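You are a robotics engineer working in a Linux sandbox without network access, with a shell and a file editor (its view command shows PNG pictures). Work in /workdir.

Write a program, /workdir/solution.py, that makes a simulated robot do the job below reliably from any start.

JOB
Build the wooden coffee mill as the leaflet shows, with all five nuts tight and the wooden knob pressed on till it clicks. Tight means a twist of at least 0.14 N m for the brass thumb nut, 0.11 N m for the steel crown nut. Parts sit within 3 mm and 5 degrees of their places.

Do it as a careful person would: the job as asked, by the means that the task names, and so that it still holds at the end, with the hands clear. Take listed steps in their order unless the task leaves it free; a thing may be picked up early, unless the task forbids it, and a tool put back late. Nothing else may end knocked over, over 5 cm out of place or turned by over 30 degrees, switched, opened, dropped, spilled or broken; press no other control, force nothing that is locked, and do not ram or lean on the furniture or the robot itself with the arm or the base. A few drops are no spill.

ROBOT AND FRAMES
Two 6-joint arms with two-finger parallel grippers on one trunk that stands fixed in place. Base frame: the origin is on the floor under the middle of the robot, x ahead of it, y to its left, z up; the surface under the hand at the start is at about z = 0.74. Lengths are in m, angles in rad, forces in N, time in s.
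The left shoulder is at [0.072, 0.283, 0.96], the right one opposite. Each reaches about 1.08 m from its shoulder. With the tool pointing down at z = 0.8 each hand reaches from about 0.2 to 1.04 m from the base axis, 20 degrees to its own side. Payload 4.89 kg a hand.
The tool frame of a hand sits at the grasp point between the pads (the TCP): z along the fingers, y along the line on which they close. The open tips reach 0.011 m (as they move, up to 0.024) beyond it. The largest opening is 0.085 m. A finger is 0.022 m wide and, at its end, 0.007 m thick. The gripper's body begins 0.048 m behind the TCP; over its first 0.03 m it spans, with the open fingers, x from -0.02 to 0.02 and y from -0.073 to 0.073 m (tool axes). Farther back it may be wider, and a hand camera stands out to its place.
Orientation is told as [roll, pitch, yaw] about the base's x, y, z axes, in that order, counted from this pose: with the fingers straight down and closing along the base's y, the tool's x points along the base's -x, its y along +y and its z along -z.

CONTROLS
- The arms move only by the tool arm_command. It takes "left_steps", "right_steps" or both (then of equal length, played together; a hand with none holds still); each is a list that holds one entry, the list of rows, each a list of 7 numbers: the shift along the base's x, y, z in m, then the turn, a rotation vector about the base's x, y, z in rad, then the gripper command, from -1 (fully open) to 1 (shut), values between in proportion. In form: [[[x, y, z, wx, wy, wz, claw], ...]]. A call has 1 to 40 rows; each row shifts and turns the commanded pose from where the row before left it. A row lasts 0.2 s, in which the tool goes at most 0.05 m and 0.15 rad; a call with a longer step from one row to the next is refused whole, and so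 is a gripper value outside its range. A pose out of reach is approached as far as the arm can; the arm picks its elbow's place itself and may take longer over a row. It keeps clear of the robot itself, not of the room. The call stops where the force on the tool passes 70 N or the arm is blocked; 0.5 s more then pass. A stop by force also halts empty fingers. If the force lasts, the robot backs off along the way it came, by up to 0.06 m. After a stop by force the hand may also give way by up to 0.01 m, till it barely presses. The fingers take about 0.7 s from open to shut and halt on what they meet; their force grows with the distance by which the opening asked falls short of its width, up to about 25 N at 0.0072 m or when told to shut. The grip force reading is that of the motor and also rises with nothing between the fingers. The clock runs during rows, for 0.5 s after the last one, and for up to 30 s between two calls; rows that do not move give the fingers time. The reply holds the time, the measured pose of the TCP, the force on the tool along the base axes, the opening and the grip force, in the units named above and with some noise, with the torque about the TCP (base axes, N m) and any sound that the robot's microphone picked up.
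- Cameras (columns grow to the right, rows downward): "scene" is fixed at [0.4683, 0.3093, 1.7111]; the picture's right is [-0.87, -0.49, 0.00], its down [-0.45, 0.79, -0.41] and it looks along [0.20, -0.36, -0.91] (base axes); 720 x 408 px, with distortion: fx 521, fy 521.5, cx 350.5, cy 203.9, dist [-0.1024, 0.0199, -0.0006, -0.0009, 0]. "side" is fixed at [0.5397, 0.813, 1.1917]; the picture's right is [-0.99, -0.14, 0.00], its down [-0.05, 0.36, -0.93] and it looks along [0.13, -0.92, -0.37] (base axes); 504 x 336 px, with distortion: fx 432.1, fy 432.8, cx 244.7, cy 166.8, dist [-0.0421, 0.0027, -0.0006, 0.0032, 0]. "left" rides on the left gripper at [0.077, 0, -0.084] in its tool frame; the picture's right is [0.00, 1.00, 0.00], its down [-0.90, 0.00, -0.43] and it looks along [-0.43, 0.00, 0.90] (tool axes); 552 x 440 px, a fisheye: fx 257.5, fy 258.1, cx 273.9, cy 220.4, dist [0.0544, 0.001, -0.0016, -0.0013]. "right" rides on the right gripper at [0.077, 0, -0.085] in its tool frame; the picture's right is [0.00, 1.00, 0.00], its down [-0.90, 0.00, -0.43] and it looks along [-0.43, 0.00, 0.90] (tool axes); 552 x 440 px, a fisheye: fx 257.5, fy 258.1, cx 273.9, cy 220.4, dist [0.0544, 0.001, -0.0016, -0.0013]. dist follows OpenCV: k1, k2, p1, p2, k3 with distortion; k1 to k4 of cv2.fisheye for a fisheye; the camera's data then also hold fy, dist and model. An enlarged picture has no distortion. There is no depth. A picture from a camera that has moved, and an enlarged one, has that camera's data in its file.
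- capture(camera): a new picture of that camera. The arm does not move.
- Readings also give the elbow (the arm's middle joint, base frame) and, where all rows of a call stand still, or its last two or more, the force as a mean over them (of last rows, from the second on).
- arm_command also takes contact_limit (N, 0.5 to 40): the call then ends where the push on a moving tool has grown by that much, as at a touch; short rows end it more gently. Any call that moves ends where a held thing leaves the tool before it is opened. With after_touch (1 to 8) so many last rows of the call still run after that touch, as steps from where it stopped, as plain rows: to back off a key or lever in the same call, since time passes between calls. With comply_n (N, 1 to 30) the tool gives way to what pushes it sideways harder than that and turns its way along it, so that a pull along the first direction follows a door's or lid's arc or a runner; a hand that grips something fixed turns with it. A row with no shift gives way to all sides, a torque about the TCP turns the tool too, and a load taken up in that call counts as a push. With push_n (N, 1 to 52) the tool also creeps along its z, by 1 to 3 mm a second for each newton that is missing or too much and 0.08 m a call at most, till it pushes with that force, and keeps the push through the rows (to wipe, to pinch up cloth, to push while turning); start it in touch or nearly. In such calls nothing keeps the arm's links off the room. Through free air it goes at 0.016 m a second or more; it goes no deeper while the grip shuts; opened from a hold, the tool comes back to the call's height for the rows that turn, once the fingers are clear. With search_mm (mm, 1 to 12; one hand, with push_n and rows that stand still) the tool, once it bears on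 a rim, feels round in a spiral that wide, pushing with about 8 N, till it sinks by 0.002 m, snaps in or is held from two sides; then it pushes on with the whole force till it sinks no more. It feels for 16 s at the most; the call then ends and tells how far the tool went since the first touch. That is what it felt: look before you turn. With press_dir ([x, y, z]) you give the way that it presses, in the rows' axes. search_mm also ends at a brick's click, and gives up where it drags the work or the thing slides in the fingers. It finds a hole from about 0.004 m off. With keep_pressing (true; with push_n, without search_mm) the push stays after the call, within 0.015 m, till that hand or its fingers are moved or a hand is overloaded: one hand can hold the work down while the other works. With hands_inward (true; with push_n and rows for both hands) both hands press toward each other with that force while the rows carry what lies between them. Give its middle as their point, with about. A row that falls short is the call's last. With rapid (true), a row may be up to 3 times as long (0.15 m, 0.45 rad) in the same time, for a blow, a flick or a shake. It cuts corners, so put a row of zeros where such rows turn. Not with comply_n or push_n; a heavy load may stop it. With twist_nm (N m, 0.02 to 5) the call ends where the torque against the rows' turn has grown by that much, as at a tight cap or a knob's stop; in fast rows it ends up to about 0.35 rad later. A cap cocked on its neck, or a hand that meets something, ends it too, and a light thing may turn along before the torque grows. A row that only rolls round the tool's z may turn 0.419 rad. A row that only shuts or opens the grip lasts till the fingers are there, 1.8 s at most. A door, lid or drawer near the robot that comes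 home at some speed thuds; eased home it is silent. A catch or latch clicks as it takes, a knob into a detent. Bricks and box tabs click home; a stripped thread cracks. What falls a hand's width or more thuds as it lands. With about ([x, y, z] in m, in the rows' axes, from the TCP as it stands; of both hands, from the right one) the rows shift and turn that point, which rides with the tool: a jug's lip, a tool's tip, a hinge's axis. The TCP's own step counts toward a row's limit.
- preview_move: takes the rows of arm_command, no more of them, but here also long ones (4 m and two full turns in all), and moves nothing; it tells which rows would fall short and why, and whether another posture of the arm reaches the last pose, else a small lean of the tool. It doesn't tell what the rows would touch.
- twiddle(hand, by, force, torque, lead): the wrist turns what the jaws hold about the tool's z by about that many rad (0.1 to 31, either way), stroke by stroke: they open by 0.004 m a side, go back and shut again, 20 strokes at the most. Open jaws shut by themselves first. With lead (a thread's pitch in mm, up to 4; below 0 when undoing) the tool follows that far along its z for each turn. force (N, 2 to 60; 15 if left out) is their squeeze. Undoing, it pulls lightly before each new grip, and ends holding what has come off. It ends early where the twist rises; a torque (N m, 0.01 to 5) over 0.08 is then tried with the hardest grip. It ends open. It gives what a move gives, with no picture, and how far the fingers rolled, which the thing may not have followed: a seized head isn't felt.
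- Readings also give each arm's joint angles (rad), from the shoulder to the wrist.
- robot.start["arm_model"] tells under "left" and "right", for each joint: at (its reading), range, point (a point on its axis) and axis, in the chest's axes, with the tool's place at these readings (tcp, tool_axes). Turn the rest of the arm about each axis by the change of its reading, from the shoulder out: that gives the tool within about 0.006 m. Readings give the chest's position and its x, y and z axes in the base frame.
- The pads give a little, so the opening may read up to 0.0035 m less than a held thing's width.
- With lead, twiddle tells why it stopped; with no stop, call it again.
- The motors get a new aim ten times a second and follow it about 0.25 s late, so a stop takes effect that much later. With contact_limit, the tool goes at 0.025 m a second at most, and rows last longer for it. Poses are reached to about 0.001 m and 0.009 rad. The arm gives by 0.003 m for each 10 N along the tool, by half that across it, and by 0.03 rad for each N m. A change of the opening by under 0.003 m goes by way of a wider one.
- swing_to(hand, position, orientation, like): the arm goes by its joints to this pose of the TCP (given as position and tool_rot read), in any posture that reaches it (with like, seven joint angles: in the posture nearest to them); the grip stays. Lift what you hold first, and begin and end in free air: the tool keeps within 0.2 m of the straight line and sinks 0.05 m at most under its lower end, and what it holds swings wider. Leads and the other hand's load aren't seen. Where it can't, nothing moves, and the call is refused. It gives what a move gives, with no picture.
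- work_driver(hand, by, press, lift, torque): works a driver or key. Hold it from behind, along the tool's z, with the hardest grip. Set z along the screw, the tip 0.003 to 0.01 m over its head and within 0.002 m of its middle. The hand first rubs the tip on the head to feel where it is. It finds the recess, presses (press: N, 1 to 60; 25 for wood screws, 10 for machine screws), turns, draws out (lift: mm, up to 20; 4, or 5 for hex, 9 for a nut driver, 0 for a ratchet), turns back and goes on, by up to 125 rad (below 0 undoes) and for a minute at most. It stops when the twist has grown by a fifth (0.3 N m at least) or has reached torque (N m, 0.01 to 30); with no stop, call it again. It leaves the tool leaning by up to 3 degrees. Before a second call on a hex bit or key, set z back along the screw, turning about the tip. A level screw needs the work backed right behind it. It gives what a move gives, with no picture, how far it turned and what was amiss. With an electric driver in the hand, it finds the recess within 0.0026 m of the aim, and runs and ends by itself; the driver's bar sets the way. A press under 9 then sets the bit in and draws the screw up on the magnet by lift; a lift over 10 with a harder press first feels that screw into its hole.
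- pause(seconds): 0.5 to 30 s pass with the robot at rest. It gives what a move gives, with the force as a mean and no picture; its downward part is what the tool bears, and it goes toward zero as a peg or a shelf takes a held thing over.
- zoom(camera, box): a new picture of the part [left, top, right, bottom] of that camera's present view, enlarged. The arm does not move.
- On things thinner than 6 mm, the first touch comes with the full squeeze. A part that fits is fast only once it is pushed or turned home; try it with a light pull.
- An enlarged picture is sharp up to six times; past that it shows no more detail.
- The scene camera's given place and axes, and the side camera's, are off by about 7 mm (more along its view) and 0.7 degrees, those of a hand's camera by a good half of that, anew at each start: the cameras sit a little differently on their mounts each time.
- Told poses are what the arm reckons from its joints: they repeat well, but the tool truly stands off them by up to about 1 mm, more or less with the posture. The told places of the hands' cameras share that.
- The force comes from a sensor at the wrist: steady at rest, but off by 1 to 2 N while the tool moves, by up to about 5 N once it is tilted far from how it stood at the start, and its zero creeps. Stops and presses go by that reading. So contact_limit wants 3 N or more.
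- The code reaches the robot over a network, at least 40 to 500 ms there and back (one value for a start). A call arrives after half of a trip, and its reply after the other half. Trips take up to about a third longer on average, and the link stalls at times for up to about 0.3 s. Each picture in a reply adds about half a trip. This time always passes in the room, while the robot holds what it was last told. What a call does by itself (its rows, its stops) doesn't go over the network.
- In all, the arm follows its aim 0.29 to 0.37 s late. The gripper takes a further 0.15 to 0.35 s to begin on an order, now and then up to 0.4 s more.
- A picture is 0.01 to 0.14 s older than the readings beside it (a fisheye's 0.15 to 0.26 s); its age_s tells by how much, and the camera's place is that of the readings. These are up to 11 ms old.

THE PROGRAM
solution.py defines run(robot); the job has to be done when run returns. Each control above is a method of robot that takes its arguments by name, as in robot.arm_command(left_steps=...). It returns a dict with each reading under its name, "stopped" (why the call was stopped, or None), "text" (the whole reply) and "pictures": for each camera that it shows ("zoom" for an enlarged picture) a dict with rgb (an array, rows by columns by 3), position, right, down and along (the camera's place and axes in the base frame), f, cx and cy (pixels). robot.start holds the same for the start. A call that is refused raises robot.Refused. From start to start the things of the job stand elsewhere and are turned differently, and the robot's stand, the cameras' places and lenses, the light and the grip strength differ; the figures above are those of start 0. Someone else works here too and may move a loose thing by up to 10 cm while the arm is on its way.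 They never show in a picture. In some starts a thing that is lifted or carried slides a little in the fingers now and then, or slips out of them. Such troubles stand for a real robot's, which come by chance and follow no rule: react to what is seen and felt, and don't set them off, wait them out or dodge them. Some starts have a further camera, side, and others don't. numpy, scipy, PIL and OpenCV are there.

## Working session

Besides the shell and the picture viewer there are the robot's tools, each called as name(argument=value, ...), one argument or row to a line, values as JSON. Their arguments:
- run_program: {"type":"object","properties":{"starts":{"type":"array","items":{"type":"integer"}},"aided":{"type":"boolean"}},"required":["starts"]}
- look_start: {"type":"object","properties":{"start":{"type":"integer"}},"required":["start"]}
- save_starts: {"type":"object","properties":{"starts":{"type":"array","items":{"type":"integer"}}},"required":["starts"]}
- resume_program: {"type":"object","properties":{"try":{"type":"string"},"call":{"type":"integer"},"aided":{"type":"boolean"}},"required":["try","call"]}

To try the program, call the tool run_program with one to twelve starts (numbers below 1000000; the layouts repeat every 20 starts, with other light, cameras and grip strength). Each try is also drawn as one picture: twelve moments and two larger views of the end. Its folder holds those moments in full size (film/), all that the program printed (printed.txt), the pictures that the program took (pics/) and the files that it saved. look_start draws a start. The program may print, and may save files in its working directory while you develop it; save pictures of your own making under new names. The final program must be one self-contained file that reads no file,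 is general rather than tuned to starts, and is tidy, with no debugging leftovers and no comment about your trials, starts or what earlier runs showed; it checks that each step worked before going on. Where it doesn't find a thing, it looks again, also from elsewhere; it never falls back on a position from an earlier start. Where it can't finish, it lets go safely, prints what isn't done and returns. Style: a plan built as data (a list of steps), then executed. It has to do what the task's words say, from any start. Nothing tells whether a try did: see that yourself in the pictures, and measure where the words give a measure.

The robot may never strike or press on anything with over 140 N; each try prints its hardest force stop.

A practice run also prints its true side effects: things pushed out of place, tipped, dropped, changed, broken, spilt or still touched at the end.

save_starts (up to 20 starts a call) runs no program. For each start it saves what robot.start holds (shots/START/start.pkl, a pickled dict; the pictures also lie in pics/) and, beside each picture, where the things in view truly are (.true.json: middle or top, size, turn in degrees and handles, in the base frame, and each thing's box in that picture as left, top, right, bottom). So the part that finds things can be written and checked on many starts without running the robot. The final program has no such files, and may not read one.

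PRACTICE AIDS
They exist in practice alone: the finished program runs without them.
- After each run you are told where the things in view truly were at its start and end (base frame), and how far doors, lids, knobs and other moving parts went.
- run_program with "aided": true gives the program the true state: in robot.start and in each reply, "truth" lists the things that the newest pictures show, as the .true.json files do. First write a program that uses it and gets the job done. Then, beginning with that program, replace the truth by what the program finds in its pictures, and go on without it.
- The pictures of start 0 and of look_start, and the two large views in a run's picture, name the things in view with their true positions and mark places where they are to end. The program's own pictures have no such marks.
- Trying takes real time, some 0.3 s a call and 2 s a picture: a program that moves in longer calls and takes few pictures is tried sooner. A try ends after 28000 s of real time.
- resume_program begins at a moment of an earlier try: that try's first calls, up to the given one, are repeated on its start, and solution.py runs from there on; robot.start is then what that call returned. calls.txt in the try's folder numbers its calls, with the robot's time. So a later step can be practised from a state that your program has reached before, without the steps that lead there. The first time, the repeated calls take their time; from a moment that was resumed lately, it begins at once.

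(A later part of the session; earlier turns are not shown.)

```bash
cd /workdir; cat dev/p5_bench.py
```

```text
# ---------------------------------------------------------------- what stands where

WORK_AREA = (0.22, 1.04, -0.5, 0.44)
MAP_CORNER, MAP_STEP, MAP_SHAPE = np.array([0.1, -0.7]), 0.002, (600, 700)
TALLEST = 0.27
MARGINS = (0.002, 0.006, 0.014)


def map_cells(points):
    """Columns and rows of the bench's maps at points."""
    return (np.asarray(points)[..., 1::-1] - MAP_CORNER[::-1]) / MAP_STEP


def paint(image, places, value):
    cv2.fillConvexPoly(image, cv2.convexHull(np.rint(places).astype(np.int32)), value)


def disc(radius):
    return cv2.getStructuringElement(cv2.MORPH_ELLIPSE, (2 * round(radius / MAP_STEP) + 1,) * 2)


def overlap(relief, points):
    """How deep points lie under a map of heights; below zero where they are clear of it."""
    return float((sample(relief, map_cells(points)) - points[:, 2]).max())


class Thing:
    """A part at a place, which is given in the axes of the thing that it rests on, if it rests on one."""

    def __init__(self, kind, place, base=None):
        self.kind, self.place, self.base = kind, place, base
        self.screwed = 0.0

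    @property
    def pose(self):
        return self.base.pose * self.place if self.base else self.place

    def put(self, pose):
        self.place = self.base.pose.inverse() * pose if self.base else pose

    @property
    def top(self):
        return self.pose.p + UP * self.kind.height

    def covers(self, point):
        hull = cv2.convexHull(np.float32(self.pose(self.kind.foot)[:, :2]))
        return cv2.pointPolygonTest(hull, (float(point[0]), float(point[1])), True) > -0.004


def distinct(things):
    """The things but for those that repeat an earlier one in nearly the same place."""
    kept = []
    for thing in things:
        rivals = [other for other in kept if (other.kind.board or other.kind) is (thing.kind.board or thing.kind)]
        if not any(flat(thing.pose.p - other.pose.p) < 0.025 for other in rivals):
            kept.append(thing)
    return kept


class Bench:
    """The mill, the parts that are still loose, and a map of whatever else stands on the table."""

    def __init__(self):
        self.mill = None
        self.loose, self.mounted, self.doubts, self.first_places = [], [], [], []
        self.clutter = self.fixtures = np.zeros(MAP_SHAPE, np.float32)

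    @property
    def things(self):
        return [self.mill] * bool(self.mill) + self.mounted + self.loose

    @property
    def covered(self):
        return any(thing.kind is PLATE for thing in self.mounted)

    def first(self, kind):
        """The part of a kind that is mounted, or the first that is."""
        return next(thing for thing in self.things if thing.kind is kind)

    def all_loose(self, kind):
        things = [thing for thing in self.loose if thing.kind.part is kind]
        if not things:
            raise Mishap(f"no {kind.name} is to be seen")
        return things

    def identify(self, views, astray=None):
        """Finds the mill and the loose parts, but for one that is astray. A large part rules out others under it."""
        used = [thing.kind for thing in self.mounted] + [astray]
        self.loose = []
        for kind in LOOSE_KINDS:
            if kind is DRAWER:
                self.identify_mill(views)
            wanted = (4 if kind is NUT else 1) - used.count(kind)
            others = self.loose + [self.mill] * (kind not in (RACK, PLATE))
            if wanted:
                self.loose += [Thing(kind, pose) for _, pose in self.candidates(views, kind, others)[:wanted]]
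        for rack in [thing for thing in self.loose if thing.kind is RACK]:
            self.loose += [Thing(kind, Pose(place), rack) for kind, places in IN_THE_RACK.items()
                           for place in places[used.count(kind):]]
        self.map_clutter(views)
        if not astray:
            self.fixtures = self.clutter
        if not self.mounted and not astray:
            self.first_places = [thing.pose.p for thing in self.things]

    def identify_mill(self, views):
        kind = COVERED_MILL if self.covered else OPEN_MILL if self.mounted else FRAME
        found = self.candidates(views, kind, self.loose, around(self.mill.pose.p, 0.11) if self.mounted else WORK_AREA)
        if not found:
            raise Mishap("the frame is not to be seen")
        pose = found[0][1]
        self.mill = self.mill or Thing(FRAME, pose)
        yaw = self.mill.pose.yaw
        self.mill.place = Pose.level(pose.p, yaw + wrap(pose.yaw - yaw, kind.period))

    def suspects(self, views, part, looks, trail):
        """Where and how a part that is astray may lie: on the table or the plate, tilted on something, or in the rack.

        The likeliest come first. trail holds the ends of the way on which it was lost.
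        """
        searches = [(look, self.things, WORK_AREA, TABLE, None) for look in looks]
        if self.covered:
            deck = self.first(PLATE).top[2]
            above = [thing for thing in self.mounted if thing.top[2] > deck + 0.003]
            searches += [(look, above, around(self.mill.pose.p, 0.055), deck, None) for look in looks]
        low, high = np.min(trail, 0) - 0.09, np.max(trail, 0) + 0.09
        tall = [thing for thing in self.things if thing.kind.height > 0.05]
        searches += [(slope, tall, (low[0], high[0], low[1], high[1]), z, 0.0025)
                     for look in looks if look.board for slope in look.slopes for z in (TABLE, RACK_TOP)]

        def unlikely(look, pose):
            detour = flat(pose.p - trail[0]) + flat(pose.p - trail[1]) - flat(trail[1] - trail[0])
            occupied = sample(self.fixtures, map_cells(pose.p)) or pose.p[2] > RACK_TOP + 0.01
            pale = paleness(views, pose(look.skin)) if part in (PANEL, RAIL) else 0.0
            return 0.2 * bool(occupied) + min(0.2, 0.6 * max(0.0, detour - 0.15)) + 0.35 * pale

        found = [(score - unlikely(look, pose), Thing(look, pose))
                 for look, *where in searches for score, pose in self.candidates(views, look, *where)[:6]]
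        standing = self.candidates(views, part, self.things)[:3] if part in LOOSE_KINDS else []
        likely = distinct([thing for _, thing in sorted(found, key=lambda entry: -entry[0])])[:4]
        return self.next_in_rack(part) + distinct(likely + [Thing(part, pose) for _, pose in standing])

    def next_in_rack(self, part):
        """The part as it stood in the rack, in a list that is empty if it does not come from there."""
        place = IN_THE_RACK.get(part, [])[sum(thing.kind is part for thing in self.mounted):][:1]
        return [Thing(part, Pose(point), rack) for point in place for rack in self.loose if rack.kind is RACK]

    def doubted(self, kind, pose):
        """How often a kind was sought at a place in vain."""
        return sum((other.board or other) is (kind.board or kind) and flat(pose.p - point) < 0.015
                   for other, point in self.doubts)

    def candidates(self, views, kind, others, area=WORK_AREA, z=TABLE, step=None):
        """Scores of free places that look like a kind, best first. Those that failed a close look come later."""
        found = search(views, kind, area, z, step or (0.0015 if kind.period else 0.001), count=14)
        found = [(score - 0.2 * self.doubted(kind, pose), pose)
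                 for score, pose in found if score > 0.1 and not any(thing.covers(pose.p) for thing in others)]
        return sorted(found, key=lambda entry: -entry[0])

    def map_clutter(self, views):
        """Maps where no view shows the bare table. A patch may be as high as a board that leans back over it would be.

        A band that runs along the whole side of the table is the floor.
        """
        cells = np.dstack(np.meshgrid(*(np.arange(n) for n in MAP_SHAPE), indexing="ij"))
        ground = np.dstack([MAP_CORNER + MAP_STEP * cells, np.full(MAP_SHAPE, TABLE)])
        taken, bare = np.zeros(MAP_SHAPE, bool), np.zeros(MAP_SHAPE, bool)
        for view in views:
            verdict = np.where(view.tint() > 0.14, 1, -1).astype(np.float32)
            for thing in self.things:
                body = thing.pose(np.vstack([thing.kind.foot, thing.kind.foot + UP * thing.kind.height]))
                if flat(thing.pose.p - view.camera.p) < 0.5:
                    paint(verdict, view.project(padded(body, 0.007)), 0.0)
            seen = sample(verdict, view.project(ground))
            taken, bare = taken | (seen > 0.5), bare | (seen < -0.5)
        mask = cv2.morphologyEx(np.uint8(taken & ~bare), cv2.MORPH_OPEN, disc(0.004))
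        mask = cv2.morphologyEx(mask, cv2.MORPH_CLOSE, disc(0.008))
        depth = np.zeros(MAP_SHAPE, np.float32)
        for row in range(1, MAP_SHAPE[0]):
            depth[row] = (depth[row - 1] + MAP_STEP) * mask[row]
        floor = mask[round((0.25 - MAP_CORNER[0]) / MAP_STEP):round((0.8 - MAP_CORNER[0]) / MAP_STEP)].mean(0) > 0.9
        heights = np.where(floor, TABLE - 0.1, TABLE + np.minimum(0.015 + 1.7 * depth, TALLEST))
        self.clutter = mask * heights.astype(np.float32)

    def reliefs(self, without=()):
        """Maps of the heights of the known things and of the clutter, each widened by the margins."""
        known = np.zeros(MAP_SHAPE, np.float32)
        for thing in sorted(self.things, key=lambda thing: thing.top[2]):
            if thing not in without:
                paint(known, map_cells(thing.pose(thing.kind.foot)), float(thing.top[2]))
        return [[cv2.dilate(heights, disc(margin)) for margin in MARGINS] for heights in (known, self.clutter)]

    def clearings(self, thing):
        """Places with room for a thing, among those where parts have stood and so surely on the table."""
        known, clutter = self.reliefs((thing,))
        room = cv2.distanceTransform(np.uint8(known[0] + clutter[0] == 0), cv2.DIST_L2, 5) * MAP_STEP
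        stood = np.zeros(MAP_SHAPE, np.uint8)
        paint(stood, map_cells(padded(self.first_places, 0.04)), 1)
        room = np.minimum(room, 0.08) * stood
        places = []
        while len(places) < 40 and room.max() > min(thing.kind.radius, 0.04) + 0.015:
            row, column = np.unravel_index(room.argmax(), MAP_SHAPE)
            places.append((*(MAP_CORNER + MAP_STEP * np.array([row, column])), TABLE))
            cv2.circle(room, (int(column), int(row)), round(0.045 / MAP_STEP), 0.0, -1)
        return places
```

```bash
cd /workdir; sed -n 1,330p dev/p6_steps.py
```

```text
# ---------------------------------------------------------------- how parts are handled

ANY_TURN = np.arange(-5, 7) * FULL / 12
LOOKING_HEIGHT = 0.13
OVERTRAVEL = 0.005
STROKE = 5.8
CRANK_PLAY = 0.065
MEETING_POINT = (0.68, 0.0, 1.02)


@dataclass(frozen=True)
class Grip:
    """A part's width, the height of the fingertips over its underside, and the openings for taking and leaving it.

    holds lists the places (x, y, yaw) of the hand on the part, and leans how far it may lean back there.
    """
    width: float
    tips: float
    opening: float
    release: float
    holds: tuple = ((0.0, 0.0, 0.0),)
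    leans: tuple = (0.0, 0.12, 0.2, 0.3, 0.4)

    def hand_poses(self, lean):
        along = Pose((0.0, 0.0, finger_length(self.width)))
        return [Pose.leaning((x, y, self.tips + 0.011 * math.sin(lean)), yaw, lean) * along for x, y, yaw in self.holds]


def rescue_grip(width, tips, x=0.0, yaw=0.0, leans=(0.0, 0.5)):
    opening = min(width + 0.014, WIDEST)
    return Grip(width, tips, opening, opening, ((x, 0.0, yaw), (x, 0.0, yaw + HALF)), leans)


BY_THE_ENDS = rescue_grip(0.0764, 0.001, yaw=HALF, leans=(0.0, 0.2, 0.5))
RESCUES = {FLAT_PANEL: [BY_THE_ENDS, rescue_grip(PANEL.height, 0.001, yaw=QUARTER)],
           FLAT_RAIL: [BY_THE_ENDS, rescue_grip(RAIL.height, 0.001, yaw=QUARTER)],
           LYING_NUT: [rescue_grip(0.022, 0.002, -0.002)], LYING_SPINDLE: [rescue_grip(0.01, 0.001, -0.009)],
           LYING_SPACER: [rescue_grip(0.018, 0.0015)], LYING_KNOB: [rescue_grip(0.0255, 0.003, -0.006)]}


def rescues(kind):
    """The grips for a fallen part."""
    return RESCUES.get(kind) or [rescue_grip(0.0764, max(0.001, kind.middle.p[2] - 0.012), 0.004)]


@dataclass(frozen=True)
class Fitting:
    """A part, its seat on the frame or on another part, and how far over the seat it first meets the mill.

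    mark is what the part is aimed at; without one it is aimed by the posts. A part that is centred ends on the mill's
    axis, wherever its mark leans. One that is sideways points at the hand that is going to steady the crank. One that
    catches is held by its seat.
    """
    kind: Kind
    grip: Grip
    seat: Pose
    entry: float
    mark: Kind = None
    on: Kind = FRAME
    centred: bool = False
    sideways: bool = False
    catches: bool = False
    clicks: bool = False


@dataclass(frozen=True)
class Screwing:
    """How the nut that was put on last is tightened: its grip, the height at which it ends, and the torque."""
    grip: Grip
    mark: Kind
    height: float
    torque: float
    steadied: bool = False


@dataclass
class Load:
    """A thing in a hand and its pose in the hand's axes.

    bias is the shift that a picture shows when it has not slid, and slid how far it is thought to have slid down since.
    """
    thing: Thing
    grip: Grip
    held: Pose
    bias: Pose
    slid: float = 0.0

    @property
    def upright(self):
        return self.held * self.thing.kind.upright


def effort(hand, pose, rise):
    """How ill a pose, and the way up from it, suits an arm."""
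    stretch = max(hand.stretch(pose), hand.stretch(pose.shifted(z=rise)))
    roll = abs(hand.roll(pose)) + 0.6 * (1 - pose.R[2, 2])
    joints, askew = hand.joints(pose), abs(rot_z(hand.heading(pose))[:, 1] @ pose.R[:, 2])
    if stretch > LONGEST_STRETCH or roll > WIDEST_ROLL or joints[:, 2].min() < TABLE + 0.11 or pose.R[2, 0] > 0.5:
        return math.inf
    failures = sum(flat(pose.p - other.p) < 0.04 and np.trace(pose.R.T @ other.R) > 2.85 for other in hand.shunned)
    return (6 * failures + 0.15 * roll + 8 * max(0.0, roll - 2.6) + 25 * max(0.0, stretch - 0.78)
            + 8 * max(0.0, -hand.sign * joints[0, 1] - 0.03) + 10 * max(0.0, askew - 0.7)
            + 40 * max(0.0, 0.3 - joints[:, 0].min()) + 30 * max(0.0, 0.35 - pose.R[2, 2]))


def crowding(reliefs, points):
    """How near points come to known things and, counting less, to clutter."""
    return sum(trust * weight * math.tanh(max(0.0, overlap(relief, points) + margin) / 0.01)
               for trust, widened in zip((1.0, 0.5), reliefs)
               for relief, margin, weight in zip(widened, MARGINS, (12, 4, 1)))


def overhang(kind, held):
    """How far a camera has to go beyond a mark to see it past the part in its hand."""
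    return max(0.0, -0.057 - held(kind.foot)[:, 0].min())


class Builder:
    """Both hands at the bench. Its steps raise a Mishap where their check fails."""

    def __init__(self, robot):
        self.robot, self.bench = robot, Bench()
        self.hands = [Hand(robot, "left"), Hand(robot, "right")]
        self.worker = self.wanted = self.astray = None
        self.surveys, self.views, self.trail = 0, [], np.array([hand.home.p for hand in self.hands])

    # ---- getting about

    def clear_height(self, hand, poses):
        """The lowest height at which a hand and its load pass over everything in all of these poses."""
        known, clutter = self.bench.reliefs()
        relief = np.maximum(np.maximum(known[-1], clutter[-1]), TABLE + 0.012)
        load = hand.load.held(hand.load.thing.kind.foot) if hand.load else np.zeros((1, 3))
        return [pose.p[2] + overlap(relief, np.vstack([hand.body(pose, hand.opening), pose(load)])) + 0.018
                for pose in poses]

    def travel(self, hand, goal):
        """Up, across at a clear height, and down."""
        start = hand.aim
        z = max(start.p[2], goal.p[2])
        z = max(z, *self.clear_height(hand, hand.between(start.at_height(z), goal.at_height(z), np.linspace(0, 1, 40))))
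        hand.move(start.at_height(z), goal.at_height(z), goal)

    def park(self, hand):
        if flat(hand.pose.p - hand.home.p) > 0.01 or abs(hand.pose.p[2] - hand.home.p[2]) > 0.01:
            self.travel(hand, hand.home)

    def other(self, hand):
        return self.hands[hand is self.hands[0]]

    def engage(self, hand):
        """Makes room for a hand to work, unless the other is holding something out to it."""
        if not self.other(hand).load:
            self.park(self.other(hand))
        self.worker = hand

    def nearest_hand(self, point):
        return min(self.hands, key=lambda hand: flat(point - hand.base))

    def hover(self, hand, point, height, yaw, turns=(0.0,)):
        """Brings a camera over a point, as straight over it and as low as the reach and the things around allow."""
        wanted = [hand.camera_at(point + UP * height, yaw + turn) for turn in turns]
        heights = self.clear_height(hand, [hand.within_reach(pose) for pose in wanted])
        poses = [hand.within_reach(pose.at_height(max(pose.p[2], z))) for pose, z in zip(wanted, heights)]
        costs = [30 * flat(pose.p - ideal.p) + 8 * (pose.p[2] - ideal.p[2]) + 0.15 * abs(turn)
                 + 30 * max(0.0, 0.33 - pose.p[0]) + 50 * (abs(hand.roll(pose)) > WIDEST_ROLL)
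                 for pose, ideal, turn in zip(poses, wanted, turns)]
        self.travel(hand, poses[int(np.argmin(costs))])

    # ---- looking

    def survey(self):
        """Pictures the table tile by tile, each time from other places, and takes stock of it."""
        left, right = self.hands
        offset = np.array([-0.04, 0.08 * (-1) ** self.surveys, 0.0]) * (self.surveys > 0)
        self.surveys, self.views = self.surveys + 1, []
        rows = [(0.37, 0.39, 0.0), (0.63, 0.62, 0.0), (0.89, 0.72, 0.25)]
        for hand, y, tiles in ((left, 0.27, rows), (right, -0.03, rows), (right, -0.33, rows[::-1])):
            self.engage(hand)
            for x, camera_x, lean in tiles:
                self.travel(hand, hand.within_reach(hand.camera_at(offset + (camera_x, y, TABLE + 0.43), 0.0, lean)))
                self.views.append((hand, hand.look(padded((x, y, TABLE), 0.165))))
        self.take_stock()

    def take_stock(self):
        for hand, view in self.views:
            view.camera = view.hand_pose * hand.mount
            usual = np.median([other.table_warmth for owner, other in self.views if owner is hand])
            view.table_warmth = min(view.table_warmth, usual + 0.02)
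        self.bench.identify([view for _, view in self.views], self.astray)

    def calibrate(self, side):
        """Finds how a camera really sits on its hand, from pictures of one nut with the hand in many poses."""
        hand = next(hand for hand in self.hands if hand.side == side)
        mill = self.bench.mill.pose.p
        nut = min(self.bench.all_loose(NUT),
                  key=lambda nut: flat(nut.pose.p - hand.base) + 3 * max(0.0, 0.15 - flat(nut.pose.p - mill)))
        self.engage(hand)
        heading, top, seen = hand.heading(Pose(nut.top)), nut.top, []
        for roll, x, y, z in ((2.5, 0, 0, 0), (1.3, 0, 0, 0.1), (1.3, 0, 0, 0), (0, 0, 0.06, 0), (0, -0.06, 0, 0),
                              (0, 0, -0.06, 0), (-1.3, 0, 0, 0), (-1.3, 0, 0, 0.1), (-2.5, 0, 0, 0)):
            self.hover(hand, top + rot_z(heading) @ (x, y, 0.0), 0.17 + z, heading + roll)
            view = hand.look(padded(top, 0.032))
            score, pose = locate(view, NUT, nut.pose, 0.016)
            if score < 0.5:
                self.bench.doubts.append((NUT, nut.pose.p))
                raise Mishap("the nut is not where it was seen")
            seen.append((view, view.project(pose.p + UP * NUT.height)))

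        def misses(change):
            point = top + (change[6], change[7], 0.0)
            for view, _ in seen:
                view.camera = view.hand_pose * hand.told_mount.nudged(change[:6])
            return np.concatenate([(view.project(point) - uv) / view.scale(point) / 0.0002 for view, uv in seen]
                                  + [change[:3] / 0.005, change[3:6] / 0.01])

        fit = least_squares(misses, np.zeros(8), x_scale=1e-3)
        if np.abs(fit.fun[:-6]).max() > 5:
            raise Mishap("the pictures of the nut do not agree")
        hand.mount = hand.told_mount.nudged(fit.x[:6])

    def measure(self, hand, thing, yaw):
        """Measures a loose thing from close above. Gives how like its kind it looks: 1 is just enough."""
        kind, guess = thing.kind, thing.pose
        reach, turn = (0.003, 0.0) if thing.base else (0.012 + 0.2 * kind.radius, kind.period / 2)
        along_slot = np.linspace(-0.2, 0.2, 5) * kind.radius if thing.base else [0.0]
        for _ in range(2):
            before = thing.pose
            self.hover(hand, thing.top, kind.distance, yaw, ANY_TURN)
            view = hand.look(padded(before(kind.outline.points), reach + along_slot[-1] + 0.006))
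            score, pose = max((locate(view, kind, before * Pose((x, 0.0, 0.0)), reach, turn) for x in along_slot),
                              key=FIRST)
            likeness = score / (kind.least_score * 0.8 ** self.bench.doubted(kind, guess))
            if likeness < 1:
                self.bench.doubts.append((kind, guess.p))
                break
            thing.put(kind.right_way_round(view, pose))
            if flat(pose.p - before.p) < 0.005:
                break
        return likeness

    def measure_board(self, hand, thing, yaw):
        """Like measure, but from two sides: so a board is told from edges at other heights, and its tilt is seen."""
        kind, guess, views = thing.kind, thing.pose, []
        for side in (-0.035, 0.035):
            self.hover(hand, guess((0.0, side, kind.height)), 0.21, yaw, ANY_TURN)
            views.append(hand.look(padded(guess((0.0, 0.0, 0.7 * kind.height)), 0.085)))
        if kind.board:
            score, thing.kind, pose = locate_board(views, kind.board, guess.p)
        else:
            yaws = guess.yaw + np.linspace(-0.1, 0.1, 9)
            score, pose = search(views, kind, around(guess.p, 0.012), guess.p[2], 0.001, yaws)[0]
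        thing.put(Pose(pose.p, guess.R) if thing.base else pose)
        likeness = score / (0.55 if kind.board else 0.5)
        if likeness < 1:
            self.bench.doubts.append((kind, guess.p))
        return likeness

    def examine(self, hand, thing, yaw):
        """Measures a loose thing, and makes sure that it is what the survey took it for."""
        if self.measure(hand, thing, yaw) < 1:
            raise Mishap(f"the {thing.kind.name} is not where it was seen")

    def seek(self, part):
        """Looks closely at the places where a part that is astray may lie, and settles on the one most like it."""
        views, seen = [view for _, view in self.views], []
        looks = [part] + [look for look in RESCUES if look.part is part]
        for thing in self.bench.suspects(views, part, looks, self.trail):
            hand = self.nearest_hand(thing.pose.p)
            self.engage(hand)
            if thing.base:
                self.examine(hand, thing.base, hand.pose.yaw)
            trust = 0.7 ** self.bench.doubted(thing.kind, thing.pose)
            measure = self.measure_board if part in (PANEL, RAIL) else self.measure
            seen.append((trust * measure(hand, thing, hand.pose.yaw), thing))
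            if seen[-1][0] > 1.4:
                break
        likeness, thing = max(seen, key=FIRST, default=(0.0, None))
        if likeness < 0.8:
            raise Mishap(f"the {part.name} is not to be found")
        self.bench.loose.insert(0, thing)
        self.bench.map_clutter(views)

    def find_front(self):
        """Turns the frame's axes so that its white label is at the front."""
        mill = self.bench.mill
        hand = self.nearest_hand(mill.pose.p)
        self.engage(hand)
        self.examine(hand, mill, hand.heading(mill.pose))
        contrasts = []
        for side in (mill.pose, mill.pose.turned(HALF)):
            self.hover(hand, side((0.0, -0.11, 0.0)), 0.2, hand.pose.yaw, ANY_TURN)
            strip = side(LABEL_STRIP)
            contrasts.append(label_contrast(hand.look(padded(strip[::25, ::140], 0.01)), strip))
        if max(contrasts) < 0.08 + 2 * max(0.0, min(contrasts)):
            raise Mishap("the frame's label is not to be made out")
        mill.put(mill.pose.turned(HALF * int(np.argmax(contrasts))))

    def sight(self, hand, thing, mark, yaw):
        """Measures the mill, and then the mark under a thing's place, from above. Gives the pose that they ask for."""
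        mill = self.bench.mill
        if mark:
            focus = thing.pose.at_height(TABLE + mark.height).p
            near = np.abs(mill.pose(DECK.points) - focus)[:, :2].max(1) < 0.085
            landmark, turn = Kind("mill", DECK.only(near), FULL), 0.0
        else:
            landmark, turn = POSTS, round(wrap(yaw - mill.pose.yaw) / QUARTER) * QUARTER
            focus = mill.pose.turned(turn)((-STUD_SPAN, 0.0, POSTS.height))
        ahead = overhang(hand.load.thing.kind, hand.load.held) if hand.load else 0.0
        self.hover(hand, focus + rot_z(yaw) @ (ahead, 0.0, 0.0), LOOKING_HEIGHT, yaw)
        view = hand.look(padded(mill.pose.turned(turn)(landmark.outline.points), 0.014))
        score, pose = locate(view, landmark, mill.pose.turned(turn), 0.012, 0.15)
        if score < 0.28:
            raise Mishap("the mill is not where it was seen")
        mill.put(pose.turned(-turn))
        if not mark:
            return thing.pose
        guess, reach = thing.pose.at_height(TABLE), 0.005 if thing.base is mill else 0.014
        view = hand.look(padded(guess(mark.outline.points), reach + 0.006))
        score, pose = locate(view, mark, guess, reach, mark.period / 2)
        if score < 0.16:
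            raise Mishap(f"the {mark.name} is not to be seen")
        turned = abs(wrap(pose.yaw - guess.yaw)) > 0.07
        return Pose((*pose.p[:2], thing.pose.p[2]), pose.R if turned else guess.R)

    # ---- taking and mounting

    def seat_of(self, fitting):
```

```bash
cd /workdir; sed -n 330,724p dev/p6_steps.py
```

```text
    def seat_of(self, fitting):
        seat = self.bench.first(fitting.on).pose * fitting.seat
        return Pose.level(seat.p, self.other(self.nearest_hand(seat.p)).sign * QUARTER) if fitting.sideways else seat

    def choose(self, thing, grips, seats, rise):
        """The hand, its grip and hold, the thing's axes and the seat that need least effort and leave most room.

        A seat of None stands for the other hand, to which a board is held out by its ends with the camera under it.
        """
        kind, reliefs = thing.kind, self.bench.reliefs((thing, thing.base))
        caution = 2 if kind.fallen else 1

        def taking(hand, grip, pose):
            return effort(hand, pose, 0.05) + caution * crowding(reliefs, hand.body(pose, grip.opening))

        @functools.lru_cache(maxsize=None)
        def taking_again(hand, seat):
            if kind.board and (seat * kind.middle).R[2, 2] > 0.99:
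                return 7 + taking(hand, BY_THE_ENDS, seat * kind.middle * BY_THE_ENDS.hand_poses(0.0)[0])
            return 14 + taking(hand, grips[0], seat * grips[0].hand_poses(0.5)[0]) if seat.R[2, 2] > 0.99 else 0.0

        def leaving(hand, grip, hold, seat):
            if seat is None:
                return 0.0 if hold.R[0, 0] < -0.95 else math.inf
            cost = effort(hand, seat * hold, rise)
            if not kind.fallen or cost == math.inf:
                return cost
            cost += caution * crowding(reliefs, hand.body(seat * hold, grip.opening))
            return cost + 2 * flat(seat.p - thing.pose.p) + taking_again(hand, seat)

        options = []
        for hand, grip in itertools.product([hand for hand in self.hands if not hand.load], grips):
            for lean, hold in ((lean, hold) for lean in grip.leans for hold in grip.hand_poses(lean)):
                cost, pose = min(((taking(hand, grip, way * hold), way) for way in kind.alike(thing.pose)), key=FIRST)
                cost += 2 * (lean > 0) + 8 * lean + 40 * overhang(kind, hold.inverse())
                options.append((cost + 0.4 * (hand is not self.worker), hand, grip, hold, pose))
        least, choice = math.inf, None
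        for cost, hand, grip, hold, pose in sorted(options, key=FIRST):
            for seat in seats:
                total = cost + leaving(hand, grip, hold, seat) if cost < least else math.inf
                if total < least:
                    least, choice = total, (hand, grip, hold, pose, seat)
        if not choice:
            raise Mishap(f"the {kind.name} is out of reach")
        return choice

    def take(self, thing, grips, seats, rise):
        """Takes a thing up for one of the seats. Gives the hand that holds it, and that seat."""
        measured_by, fallen = [], thing.kind.fallen
        for _ in range(12):
            hand, grip, hold, pose, seat = self.choose(thing, grips, seats, rise)
            self.engage(hand)
            if hand not in measured_by:
                for each in filter(None, (thing.base, thing)):
                    self.examine(hand, each, (pose * hold).yaw)
                measured_by.append(hand)
            elif not fallen or all(hand.reaches(place * hold) for place in (pose, seat) if place):
                break
        else:
            raise Mishap(f"the {thing.kind.name} is out of reach")
        thing.put(pose)
        hand.set_opening(grip.opening)
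        self.reach_down(hand, pose * hold, max(thing.top[2] + 0.003, TABLE + 0.04), 0.025 if fallen else 0.002)
        if thing.base:
            self.straighten(hand, thing)
        hand.set_opening(0.0)
        if not hand.holds(grip.width):
            hand.set_opening(grip.opening)
            self.bench.doubts.append((thing.kind, thing.pose.p))
            raise Mishap(f"the fingers did not close on the {thing.kind.name}")
        seen, due = hand.pose.inverse() * thing.pose, hold.inverse()
        pitch = math.atan2(seen.R[0, 2], seen.R[2, 2]) - math.atan2(due.R[0, 2], due.R[2, 2])
        held = Pose((seen.p[0], due.p[1], seen.p[2]), rot_vec([0.0, pitch, 0.0]) @ due.R)
        bias, support = self.glance(hand, thing.kind, held)
        if support > 0.65 and abs(bias.p[2]) > 0.0035 and not fallen:
            hand.set_opening(grip.opening)
            raise Mishap(f"the {thing.kind.name} was gripped off its middle")
        hand.load = Load(thing, grip, held, bias if support > 0.45 else Pose())
        self.bench.loose.remove(thing)
        if self.other(hand).load:
            self.other(hand).load, hand.load.thing = None, self.bench.next_in_rack(thing.kind)[0]
            self.withdraw(self.other(hand))
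        hand.move(hand.aim.shifted(z=0.025), step=0.01)
        self.check_load(hand)
        return hand, seat

    def straighten(self, hand, thing):
        """Brings open fingers, and with them a part that leans in the rack, over the middle of its slot."""
        way = min(thing.base.pose(IN_THE_RACK[thing.kind]) - thing.pose.p, key=flat)
        shift = hand.pose.R[:, 1] * (hand.pose.R[:, 1] @ way)
        if flat(shift) > 0.003:
            hand.move(hand.aim.shifted(*shift), step=0.005)
            thing.put(thing.pose.shifted(*shift))

    def set_down(self, hand, pose):
        """Lowers the thing in a hand by feel until it rests, near a pose, and leaves it."""
        goal = pose * hand.load.held.inverse()
        self.travel(hand, goal.shifted(z=0.045))
        hand.settle(goal.shifted(z=0.03), hand.load.held.p[None], 0.0005)
        hand.feel((0.0, 0.0, -0.03 - OVERTRAVEL), 4, 0.002)
        self.let_go(hand)

    def stand_up(self, thing):
        """Rights a fallen part in a clear place; or moves it there as it lies, if the hand has no room to lean."""
        kind, places = thing.kind, [Pose.level(point, yaw) for point in self.bench.clearings(thing) for yaw in ANY_TURN]
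        if not places:
            raise Mishap(f"there is no room to stand the {kind.name} up")
        seats = [place * kind.raised for place in places]
        seats += [place for place in places if kind in RESCUES and abs(place.yaw) < 1.1]
        hand, seat = self.take(thing, rescues(kind), seats, 0.05)
        self.set_down(hand, seat)
        ends = seat * kind.upright
        left = Thing(kind.righted, Pose.level(ends.p, ends.yaw)) if ends.R[2, 2] > 0.8 else Thing(kind, seat)
        self.bench.loose.insert(0, left)

    def hold_out(self, thing):
        """Holds a flat board upright for the other hand; or first moves it as it lies, where it is easier to take."""
        places = [Pose.level(point, yaw) for point in self.bench.clearings(thing) for yaw in ANY_TURN]
        hand, place = self.take(thing, rescues(thing.kind), [None] + places, 0.05)
        if place:
            self.set_down(hand, place)
            self.bench.loose.insert(0, Thing(thing.kind, place))
            return
        shown = [Pose.level(MEETING_POINT, side - 0.5 * hand.sign) for side in (QUARTER, -QUARTER)]
        goal = min((pose * hand.load.upright.inverse() for pose in shown), key=lambda pose: pose.R[0, 2])
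        goal = goal.at_height(max(goal.p[2], *self.clear_height(hand, [goal])))
        self.travel(hand, Pose.level(goal.p, goal.yaw))
        hand.move(goal)
        self.check_load(hand)
        upright = hand.pose * hand.load.upright
        self.bench.loose.insert(0, Thing(thing.kind.part, Pose.level(upright.p, upright.yaw)))

    def fetch(self, fitting):
        """Takes a part up, after seeking and righting it if need be. Gives the hand, and the part as it is to sit."""
        part, base = fitting.kind, self.bench.first(fitting.on)
        if self.astray is part:
            self.seek(part)
        elif self.wanted is fitting:
            self.astray = part
        self.wanted = fitting
        for _ in range(6):
            thing = self.bench.all_loose(part)[0]
            if not self.astray:
                self.trail = np.array([thing.pose.p] * 2)
            if thing.kind.raised:
                self.stand_up(thing)
            elif thing.kind.board:
                self.hold_out(thing)
            else:
                seats = [seat * thing.kind.upright.inverse() for seat in part.alike(self.seat_of(fitting))]
                hand, seat = self.take(thing, RESCUES.get(thing.kind, [fitting.grip]), seats, fitting.entry + 0.015)
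                return hand, Thing(part, base.pose.inverse() * seat * thing.kind.upright, base)
        raise Mishap(f"the {part.name} cannot be stood up")

    def reach_down(self, hand, goal, top, leeway=0.002):
        """Brings open fingers down to a pose, by feel where anything is near. They may stop short by the leeway."""
        over = goal.at_height(min(top + finger_length(hand.opening) + 0.005, goal.p[2] + 0.045))
        self.travel(hand, over.at_height(max(over.p[2], self.clear_height(hand, [goal])[0] - 0.01)))
        if hand.aim.p[2] < over.p[2] + 0.006 or not hand.feel(UP * (over.p[2] - hand.aim.p[2]), 4, 0.005):
            hand.settle(over, np.zeros((1, 3)), 0.0006)
            if not hand.feel(UP * (goal.p[2] - hand.aim.p[2]), 4, 0.005):
                return
        if hand.pose.p[2] > goal.p[2] + leeway:
            hand.shunned.append(goal)
            raise Mishap("the fingers came down on something")
        hand.move(hand.aim.shifted(z=0.001))

    def glance(self, hand, kind, held):
        """How a picture shows a part shifted from its pose in the hand, and the share of its edges that bear it out."""
        outline = kind.fine.placed(held)
        view = hand.look(padded(hand.pose(np.vstack([outline.points, outline.points - UP * 0.008])), 0.008))
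        view.camera = hand.mount
        return track(view, outline)

    def follow_load(self, hand):
        """Makes up for a part that has slid down or tipped, both from where it is due and where it was first seen."""
        self.check_load(hand)
        load = hand.load
        shift, support = self.glance(hand, load.thing.kind, load.held)

        def extent(change):
            return max(-change.p[2] / 0.0013, abs(change.R[0, 2]) / 0.04)

        slide = min(shift, shift * load.bias.inverse(), key=extent)
        if support > 0.5 and extent(slide) > 1:
            load.held, load.slid = slide * load.held, load.slid + max(0.0, -slide.p[2])

    def check_load(self, hand):
        if not hand.holds(hand.load.grip.width):
            raise Mishap(f"the {hand.load.thing.kind.name} has slipped from the fingers")

    def mount(self, fitting):
        hand, thing = self.fetch(fitting)
        for attempt in range(3):
            try:
                mouth = self.sight(hand, thing, fitting.mark, (thing.pose * hand.load.upright.inverse()).yaw)
                if not fitting.centred:
                    thing.put(mouth)
                self.follow_load(hand)
                if self.lower(hand, fitting, mouth, thing.pose, groping=attempt > 0):
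                    break
            except Mishap:
                if not self.regain(hand, thing):
                    raise
            seated = thing.pose * hand.load.upright.inverse()
            hand.move(hand.aim.at_height(seated.p[2] + fitting.entry + 0.01), step=0.01)
        else:
            raise Mishap(f"the {fitting.kind.name} does not go into its seat")
        self.bench.mounted.append(thing)
        self.astray = None
        self.let_go(hand)

    def lower(self, hand, fitting, mouth, seat, groping):
        """Lowers the part in a hand through the mouth into its seat. Tells whether it got there.

        A part that has sunk in and still owes its click is pressed harder.
        """
        held = hand.load.upright
        above, goal = mouth.shifted(z=fitting.entry + 0.003) * held.inverse(), seat * held.inverse()
        self.travel(hand, above.shifted(z=0.01))
        hand.settle(above, held(ring(0.0 if fitting.mark else STUD_SPAN, 0.0, 4)), 0.00035)
        weight = hand.weigh() if fitting.catches else None
        self.check_load(hand)
        end, heard = goal.p - UP * (OVERTRAVEL * (1 + fitting.clicks) + hand.load.slid), ""

        def sunk():
            return hand.pose.p[2] - goal.p[2] < min(0.003, 0.55 * fitting.entry)

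        def seated():
            return "snap" in heard if fitting.clicks else sunk()

        for limit in (4, 6, 8, 11):
            touched = hand.feel((end - above.p) * (end[2] - hand.aim.p[2]) / (end[2] - above.p[2]), limit, 0.002)
            heard += hand.reply["text"]
            self.check_load(hand)
            if not touched and not fitting.clicks:
                raise Mishap(f"the {fitting.kind.name} meets no seat")
            if seated() or not touched or limit > 4 and not sunk():
                break
        if groping and not seated():
            hand.send([STILL] * 2, push_n=6, search_mm=3, press_dir=[0.0, 0.0, -1.0])
            heard += hand.reply["text"]
            self.check_load(hand)
        return seated() or fitting.catches and self.caught(hand, weight)

    def caught(self, hand, weight):
        """Pulls lightly at a part of some weight. If the mill comes along, the part is fast, and all is eased down."""
        fast = hand.feel(UP * 0.011, 3, 0.002) or hand.weigh() > weight + 1.0
        if fast:
            hand.feel(-UP * (0.011 + OVERTRAVEL), 4, 0.002)
        return fast

    def regain(self, hand, thing):
        """Feels in the seat for a part that has left the fingers right over it. Tells whether it is held again."""
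        goal, grip = thing.pose * hand.load.upright.inverse(), hand.load.grip
        hand.send([STILL] * 3)
        if hand.holds(grip.width) or flat(hand.pose.p - goal.p) > 0.008:
            return False
        hand.move(hand.aim.at_height(max(hand.aim.p[2], goal.p[2] + 0.02)), step=0.01)
        hand.set_opening(grip.opening)
        hand.move(goal.at_height(hand.aim.p[2]))
        hand.feel((0.0, 0.0, goal.p[2] - hand.aim.p[2]), 4, 0.005)
        hand.set_opening(0.0)
        if not hand.holds(grip.width):
            hand.set_opening(grip.opening)
        return hand.holds(grip.width)

    def let_go(self, hand):
        hand.set_opening(hand.load.grip.release)
        hand.load = None
        hand.move(hand.aim.shifted(z=0.03), step=0.012)

    # ---- tightening

    def tighten(self, screwing):
        """Spins the last nut down with a light grip until it seats, and then draws it to its torque."""
        nut, grip = self.bench.mounted[-1], screwing.grip
        if screwing.steadied:
            hand = self.hands[int(self.bench.first(CRANK).pose.R[1, 0] > 0)]
        else:
            hand = min(self.hands, key=lambda hand: flat(nut.pose.p - hand.base) + 0.1 * (hand is not self.worker))
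        self.reach_down(hand, self.sight_nut(hand, nut, screwing), nut.top[2])
        if screwing.steadied:
            self.steady_crank(self.other(hand))
        self.spin_down(hand, nut, grip)
        for _ in range(2):
            hand.read(self.robot.twiddle(hand=hand.side, by=2, force=15, torque=screwing.torque, lead=1.0))
            hand.aim, hand.claw = hand.pose, 1 - 2 * hand.opening / WIDEST
            if "rose to the torque" in (hand.reply["stopped"] or ""):
                break
        else:
            raise Mishap(f"the {nut.kind.name} does not come tight")
        if screwing.steadied:
            hand.set_opening(grip.width - 0.004)
            hand.spin(0.23, twist_nm=0.05)
            hand.set_opening(grip.opening)
            self.withdraw(self.other(hand))
        hand.move(hand.aim.shifted(z=0.03), step=0.015)

    def sight_nut(self, hand, nut, screwing):
        """Measures a nut on its thread, and the crank if that is under it. Gives the hand's pose for turning it."""
        self.engage(hand)
        hand.set_opening(screwing.grip.opening)
        heading = hand.heading(nut.pose)
        axis = Pose.level(self.sight(hand, nut, screwing.mark, heading).p, heading).at_height(TABLE + screwing.height)
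        if screwing.steadied:
            crank = self.bench.first(CRANK)
            view = hand.look(padded(crank.pose(ring(CRANK.radius, 0.006)), 0.004))
            score, pose = locate(view, CRANK_ARM, crank.pose, 0.004, HALF)
            if score < 0.25:
                raise Mishap("the crank is not to be seen")
            crank.put(Pose.level(crank.pose.p, pose.yaw))
        return axis * screwing.grip.hand_poses(0.0)[0]

    def spin_down(self, hand, nut, grip):
        """Strokes of nearly a whole turn. A nut that sticks before its thread is used up is eased back first."""
        axis = hand.aim
        for _ in range(13):
            hand.spin(STROKE / 2 - hand.roll(hand.pose))
            hand.set_opening(grip.width - 0.0045)
            angle, stuck = hand.spin(-STROKE, twist_nm=0.06)
            nut.screwed -= angle
            if stuck and nut.screwed < 28:
                nut.screwed -= hand.spin(min(1.5, -angle))[0]
                stuck = False
            hand.set_opening(grip.release)
            hand.move(axis.turned(hand.aim.yaw - axis.yaw))
            if stuck:
                return
        raise Mishap(f"the {nut.kind.name} does not run down its thread")

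    def steady_crank(self, hand):
        """Puts two fingers loosely astride the crank's arm, from beyond its end, so that the spindle cannot spin."""
        crank = self.bench.first(CRANK).pose
        goal = Pose.leaning(crank((0.055, 0.0, 0.0)), crank.yaw + HALF, 0.96) * Pose((0.0, 0.0, finger_length(0.02)))
        hand.set_opening(0.024)
        self.travel(hand, goal * Pose((0.0, 0.0, 0.14)))
        hand.move(goal * Pose((0.0, 0.0, 0.05)), step=0.03)
        if hand.feel(goal.p - hand.aim.p, 4, 0.005) and np.linalg.norm(goal.p - hand.pose.p) > 0.004:
            raise Mishap("the fingers did not get round the crank")
        hand.set_opening(0.016)

    def withdraw(self, hand):
        """Eases a hand open, draws it out along its fingers and parks it."""
        hand.set_opening(hand.opening + 0.008)
        hand.move(hand.aim * Pose((0.0, 0.0, 0.03)), step=0.015)
        hand.move(hand.aim * Pose((0.0, 0.0, 0.11 * (hand.pose.R[2, 2] < 0.8))))
        self.park(hand)

    # ---- finishing

    def turn_crank(self, screwing):
        """Turns the spindle by its crown nut till the crank points as in the leaflet, and back by half their play.

        For a small turn the nut is taken just as it was left, so that the closing fingers do not twist it.
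        """
        mill, crank, crown = (self.bench.first(kind) for kind in (FRAME, CRANK, CROWN))
        hand = min(self.hands, key=lambda hand: flat(mill.pose.p - hand.base) + 0.1 * (hand is not self.worker))
        roll = 0.0
        for attempt in range(5):
            hold = self.sight_nut(hand, crown, screwing)
            angle = wrap(mill.pose.yaw - crank.pose.yaw)
            if attempt and abs(angle) < 0.045 + 0.005 * attempt:
                return
            play = math.copysign(CRANK_PLAY, angle)
            self.reach_down(hand, hold, crown.top[2])
            hand.spin((roll if abs(angle) < 0.3 else -angle / 2) - hand.roll(hand.pose))
            hand.set_opening(screwing.grip.width - 0.0045)
            hand.move(hand.aim.shifted(*(mill.pose((-0.0004, 0.0, 0.0)) - hold.p)[:2]))
            blocked = any(hand.spin(turn, twist_nm=0.07)[1] for turn in (-2 * play, angle + 3 * play, -play))
            roll = hand.roll(hand.pose)
            hand.set_opening(screwing.grip.release)
            hand.move(hand.aim.shifted(z=0.03), step=0.015)
            if blocked:
                raise Mishap("the crank does not turn freely")
            crank.put(crank.pose.turned(angle))
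        raise Mishap("the crank does not stay where it is turned")

    def stand_clear(self):
        for hand in self.hands:
            self.park(hand)

    def free_hands(self):
        """Leaves both hands empty and parked, whatever they were doing. A part that is still held is put back."""
        for hand in sorted(self.hands, key=lambda hand: (bool(hand.load), hand.pose.R[2, 2])):
            if hand.load and hand.holds(hand.load.grip.width):
                self.engage(hand)
                thing, hold = hand.load.thing, hand.load.held.inverse()
                self.set_down(hand, min(thing.kind.alike(thing.pose), key=lambda pose: effort(hand, pose * hold, 0.05)))
            if hand.load:
                thing, hand.load = hand.load.thing, None
                self.astray, self.trail = thing.kind.part, np.array([thing.pose.p, hand.pose.p])
            if hand.pose.p[2] < hand.home.p[2] - 0.05:
                self.withdraw(hand)
        self.stand_clear()
```

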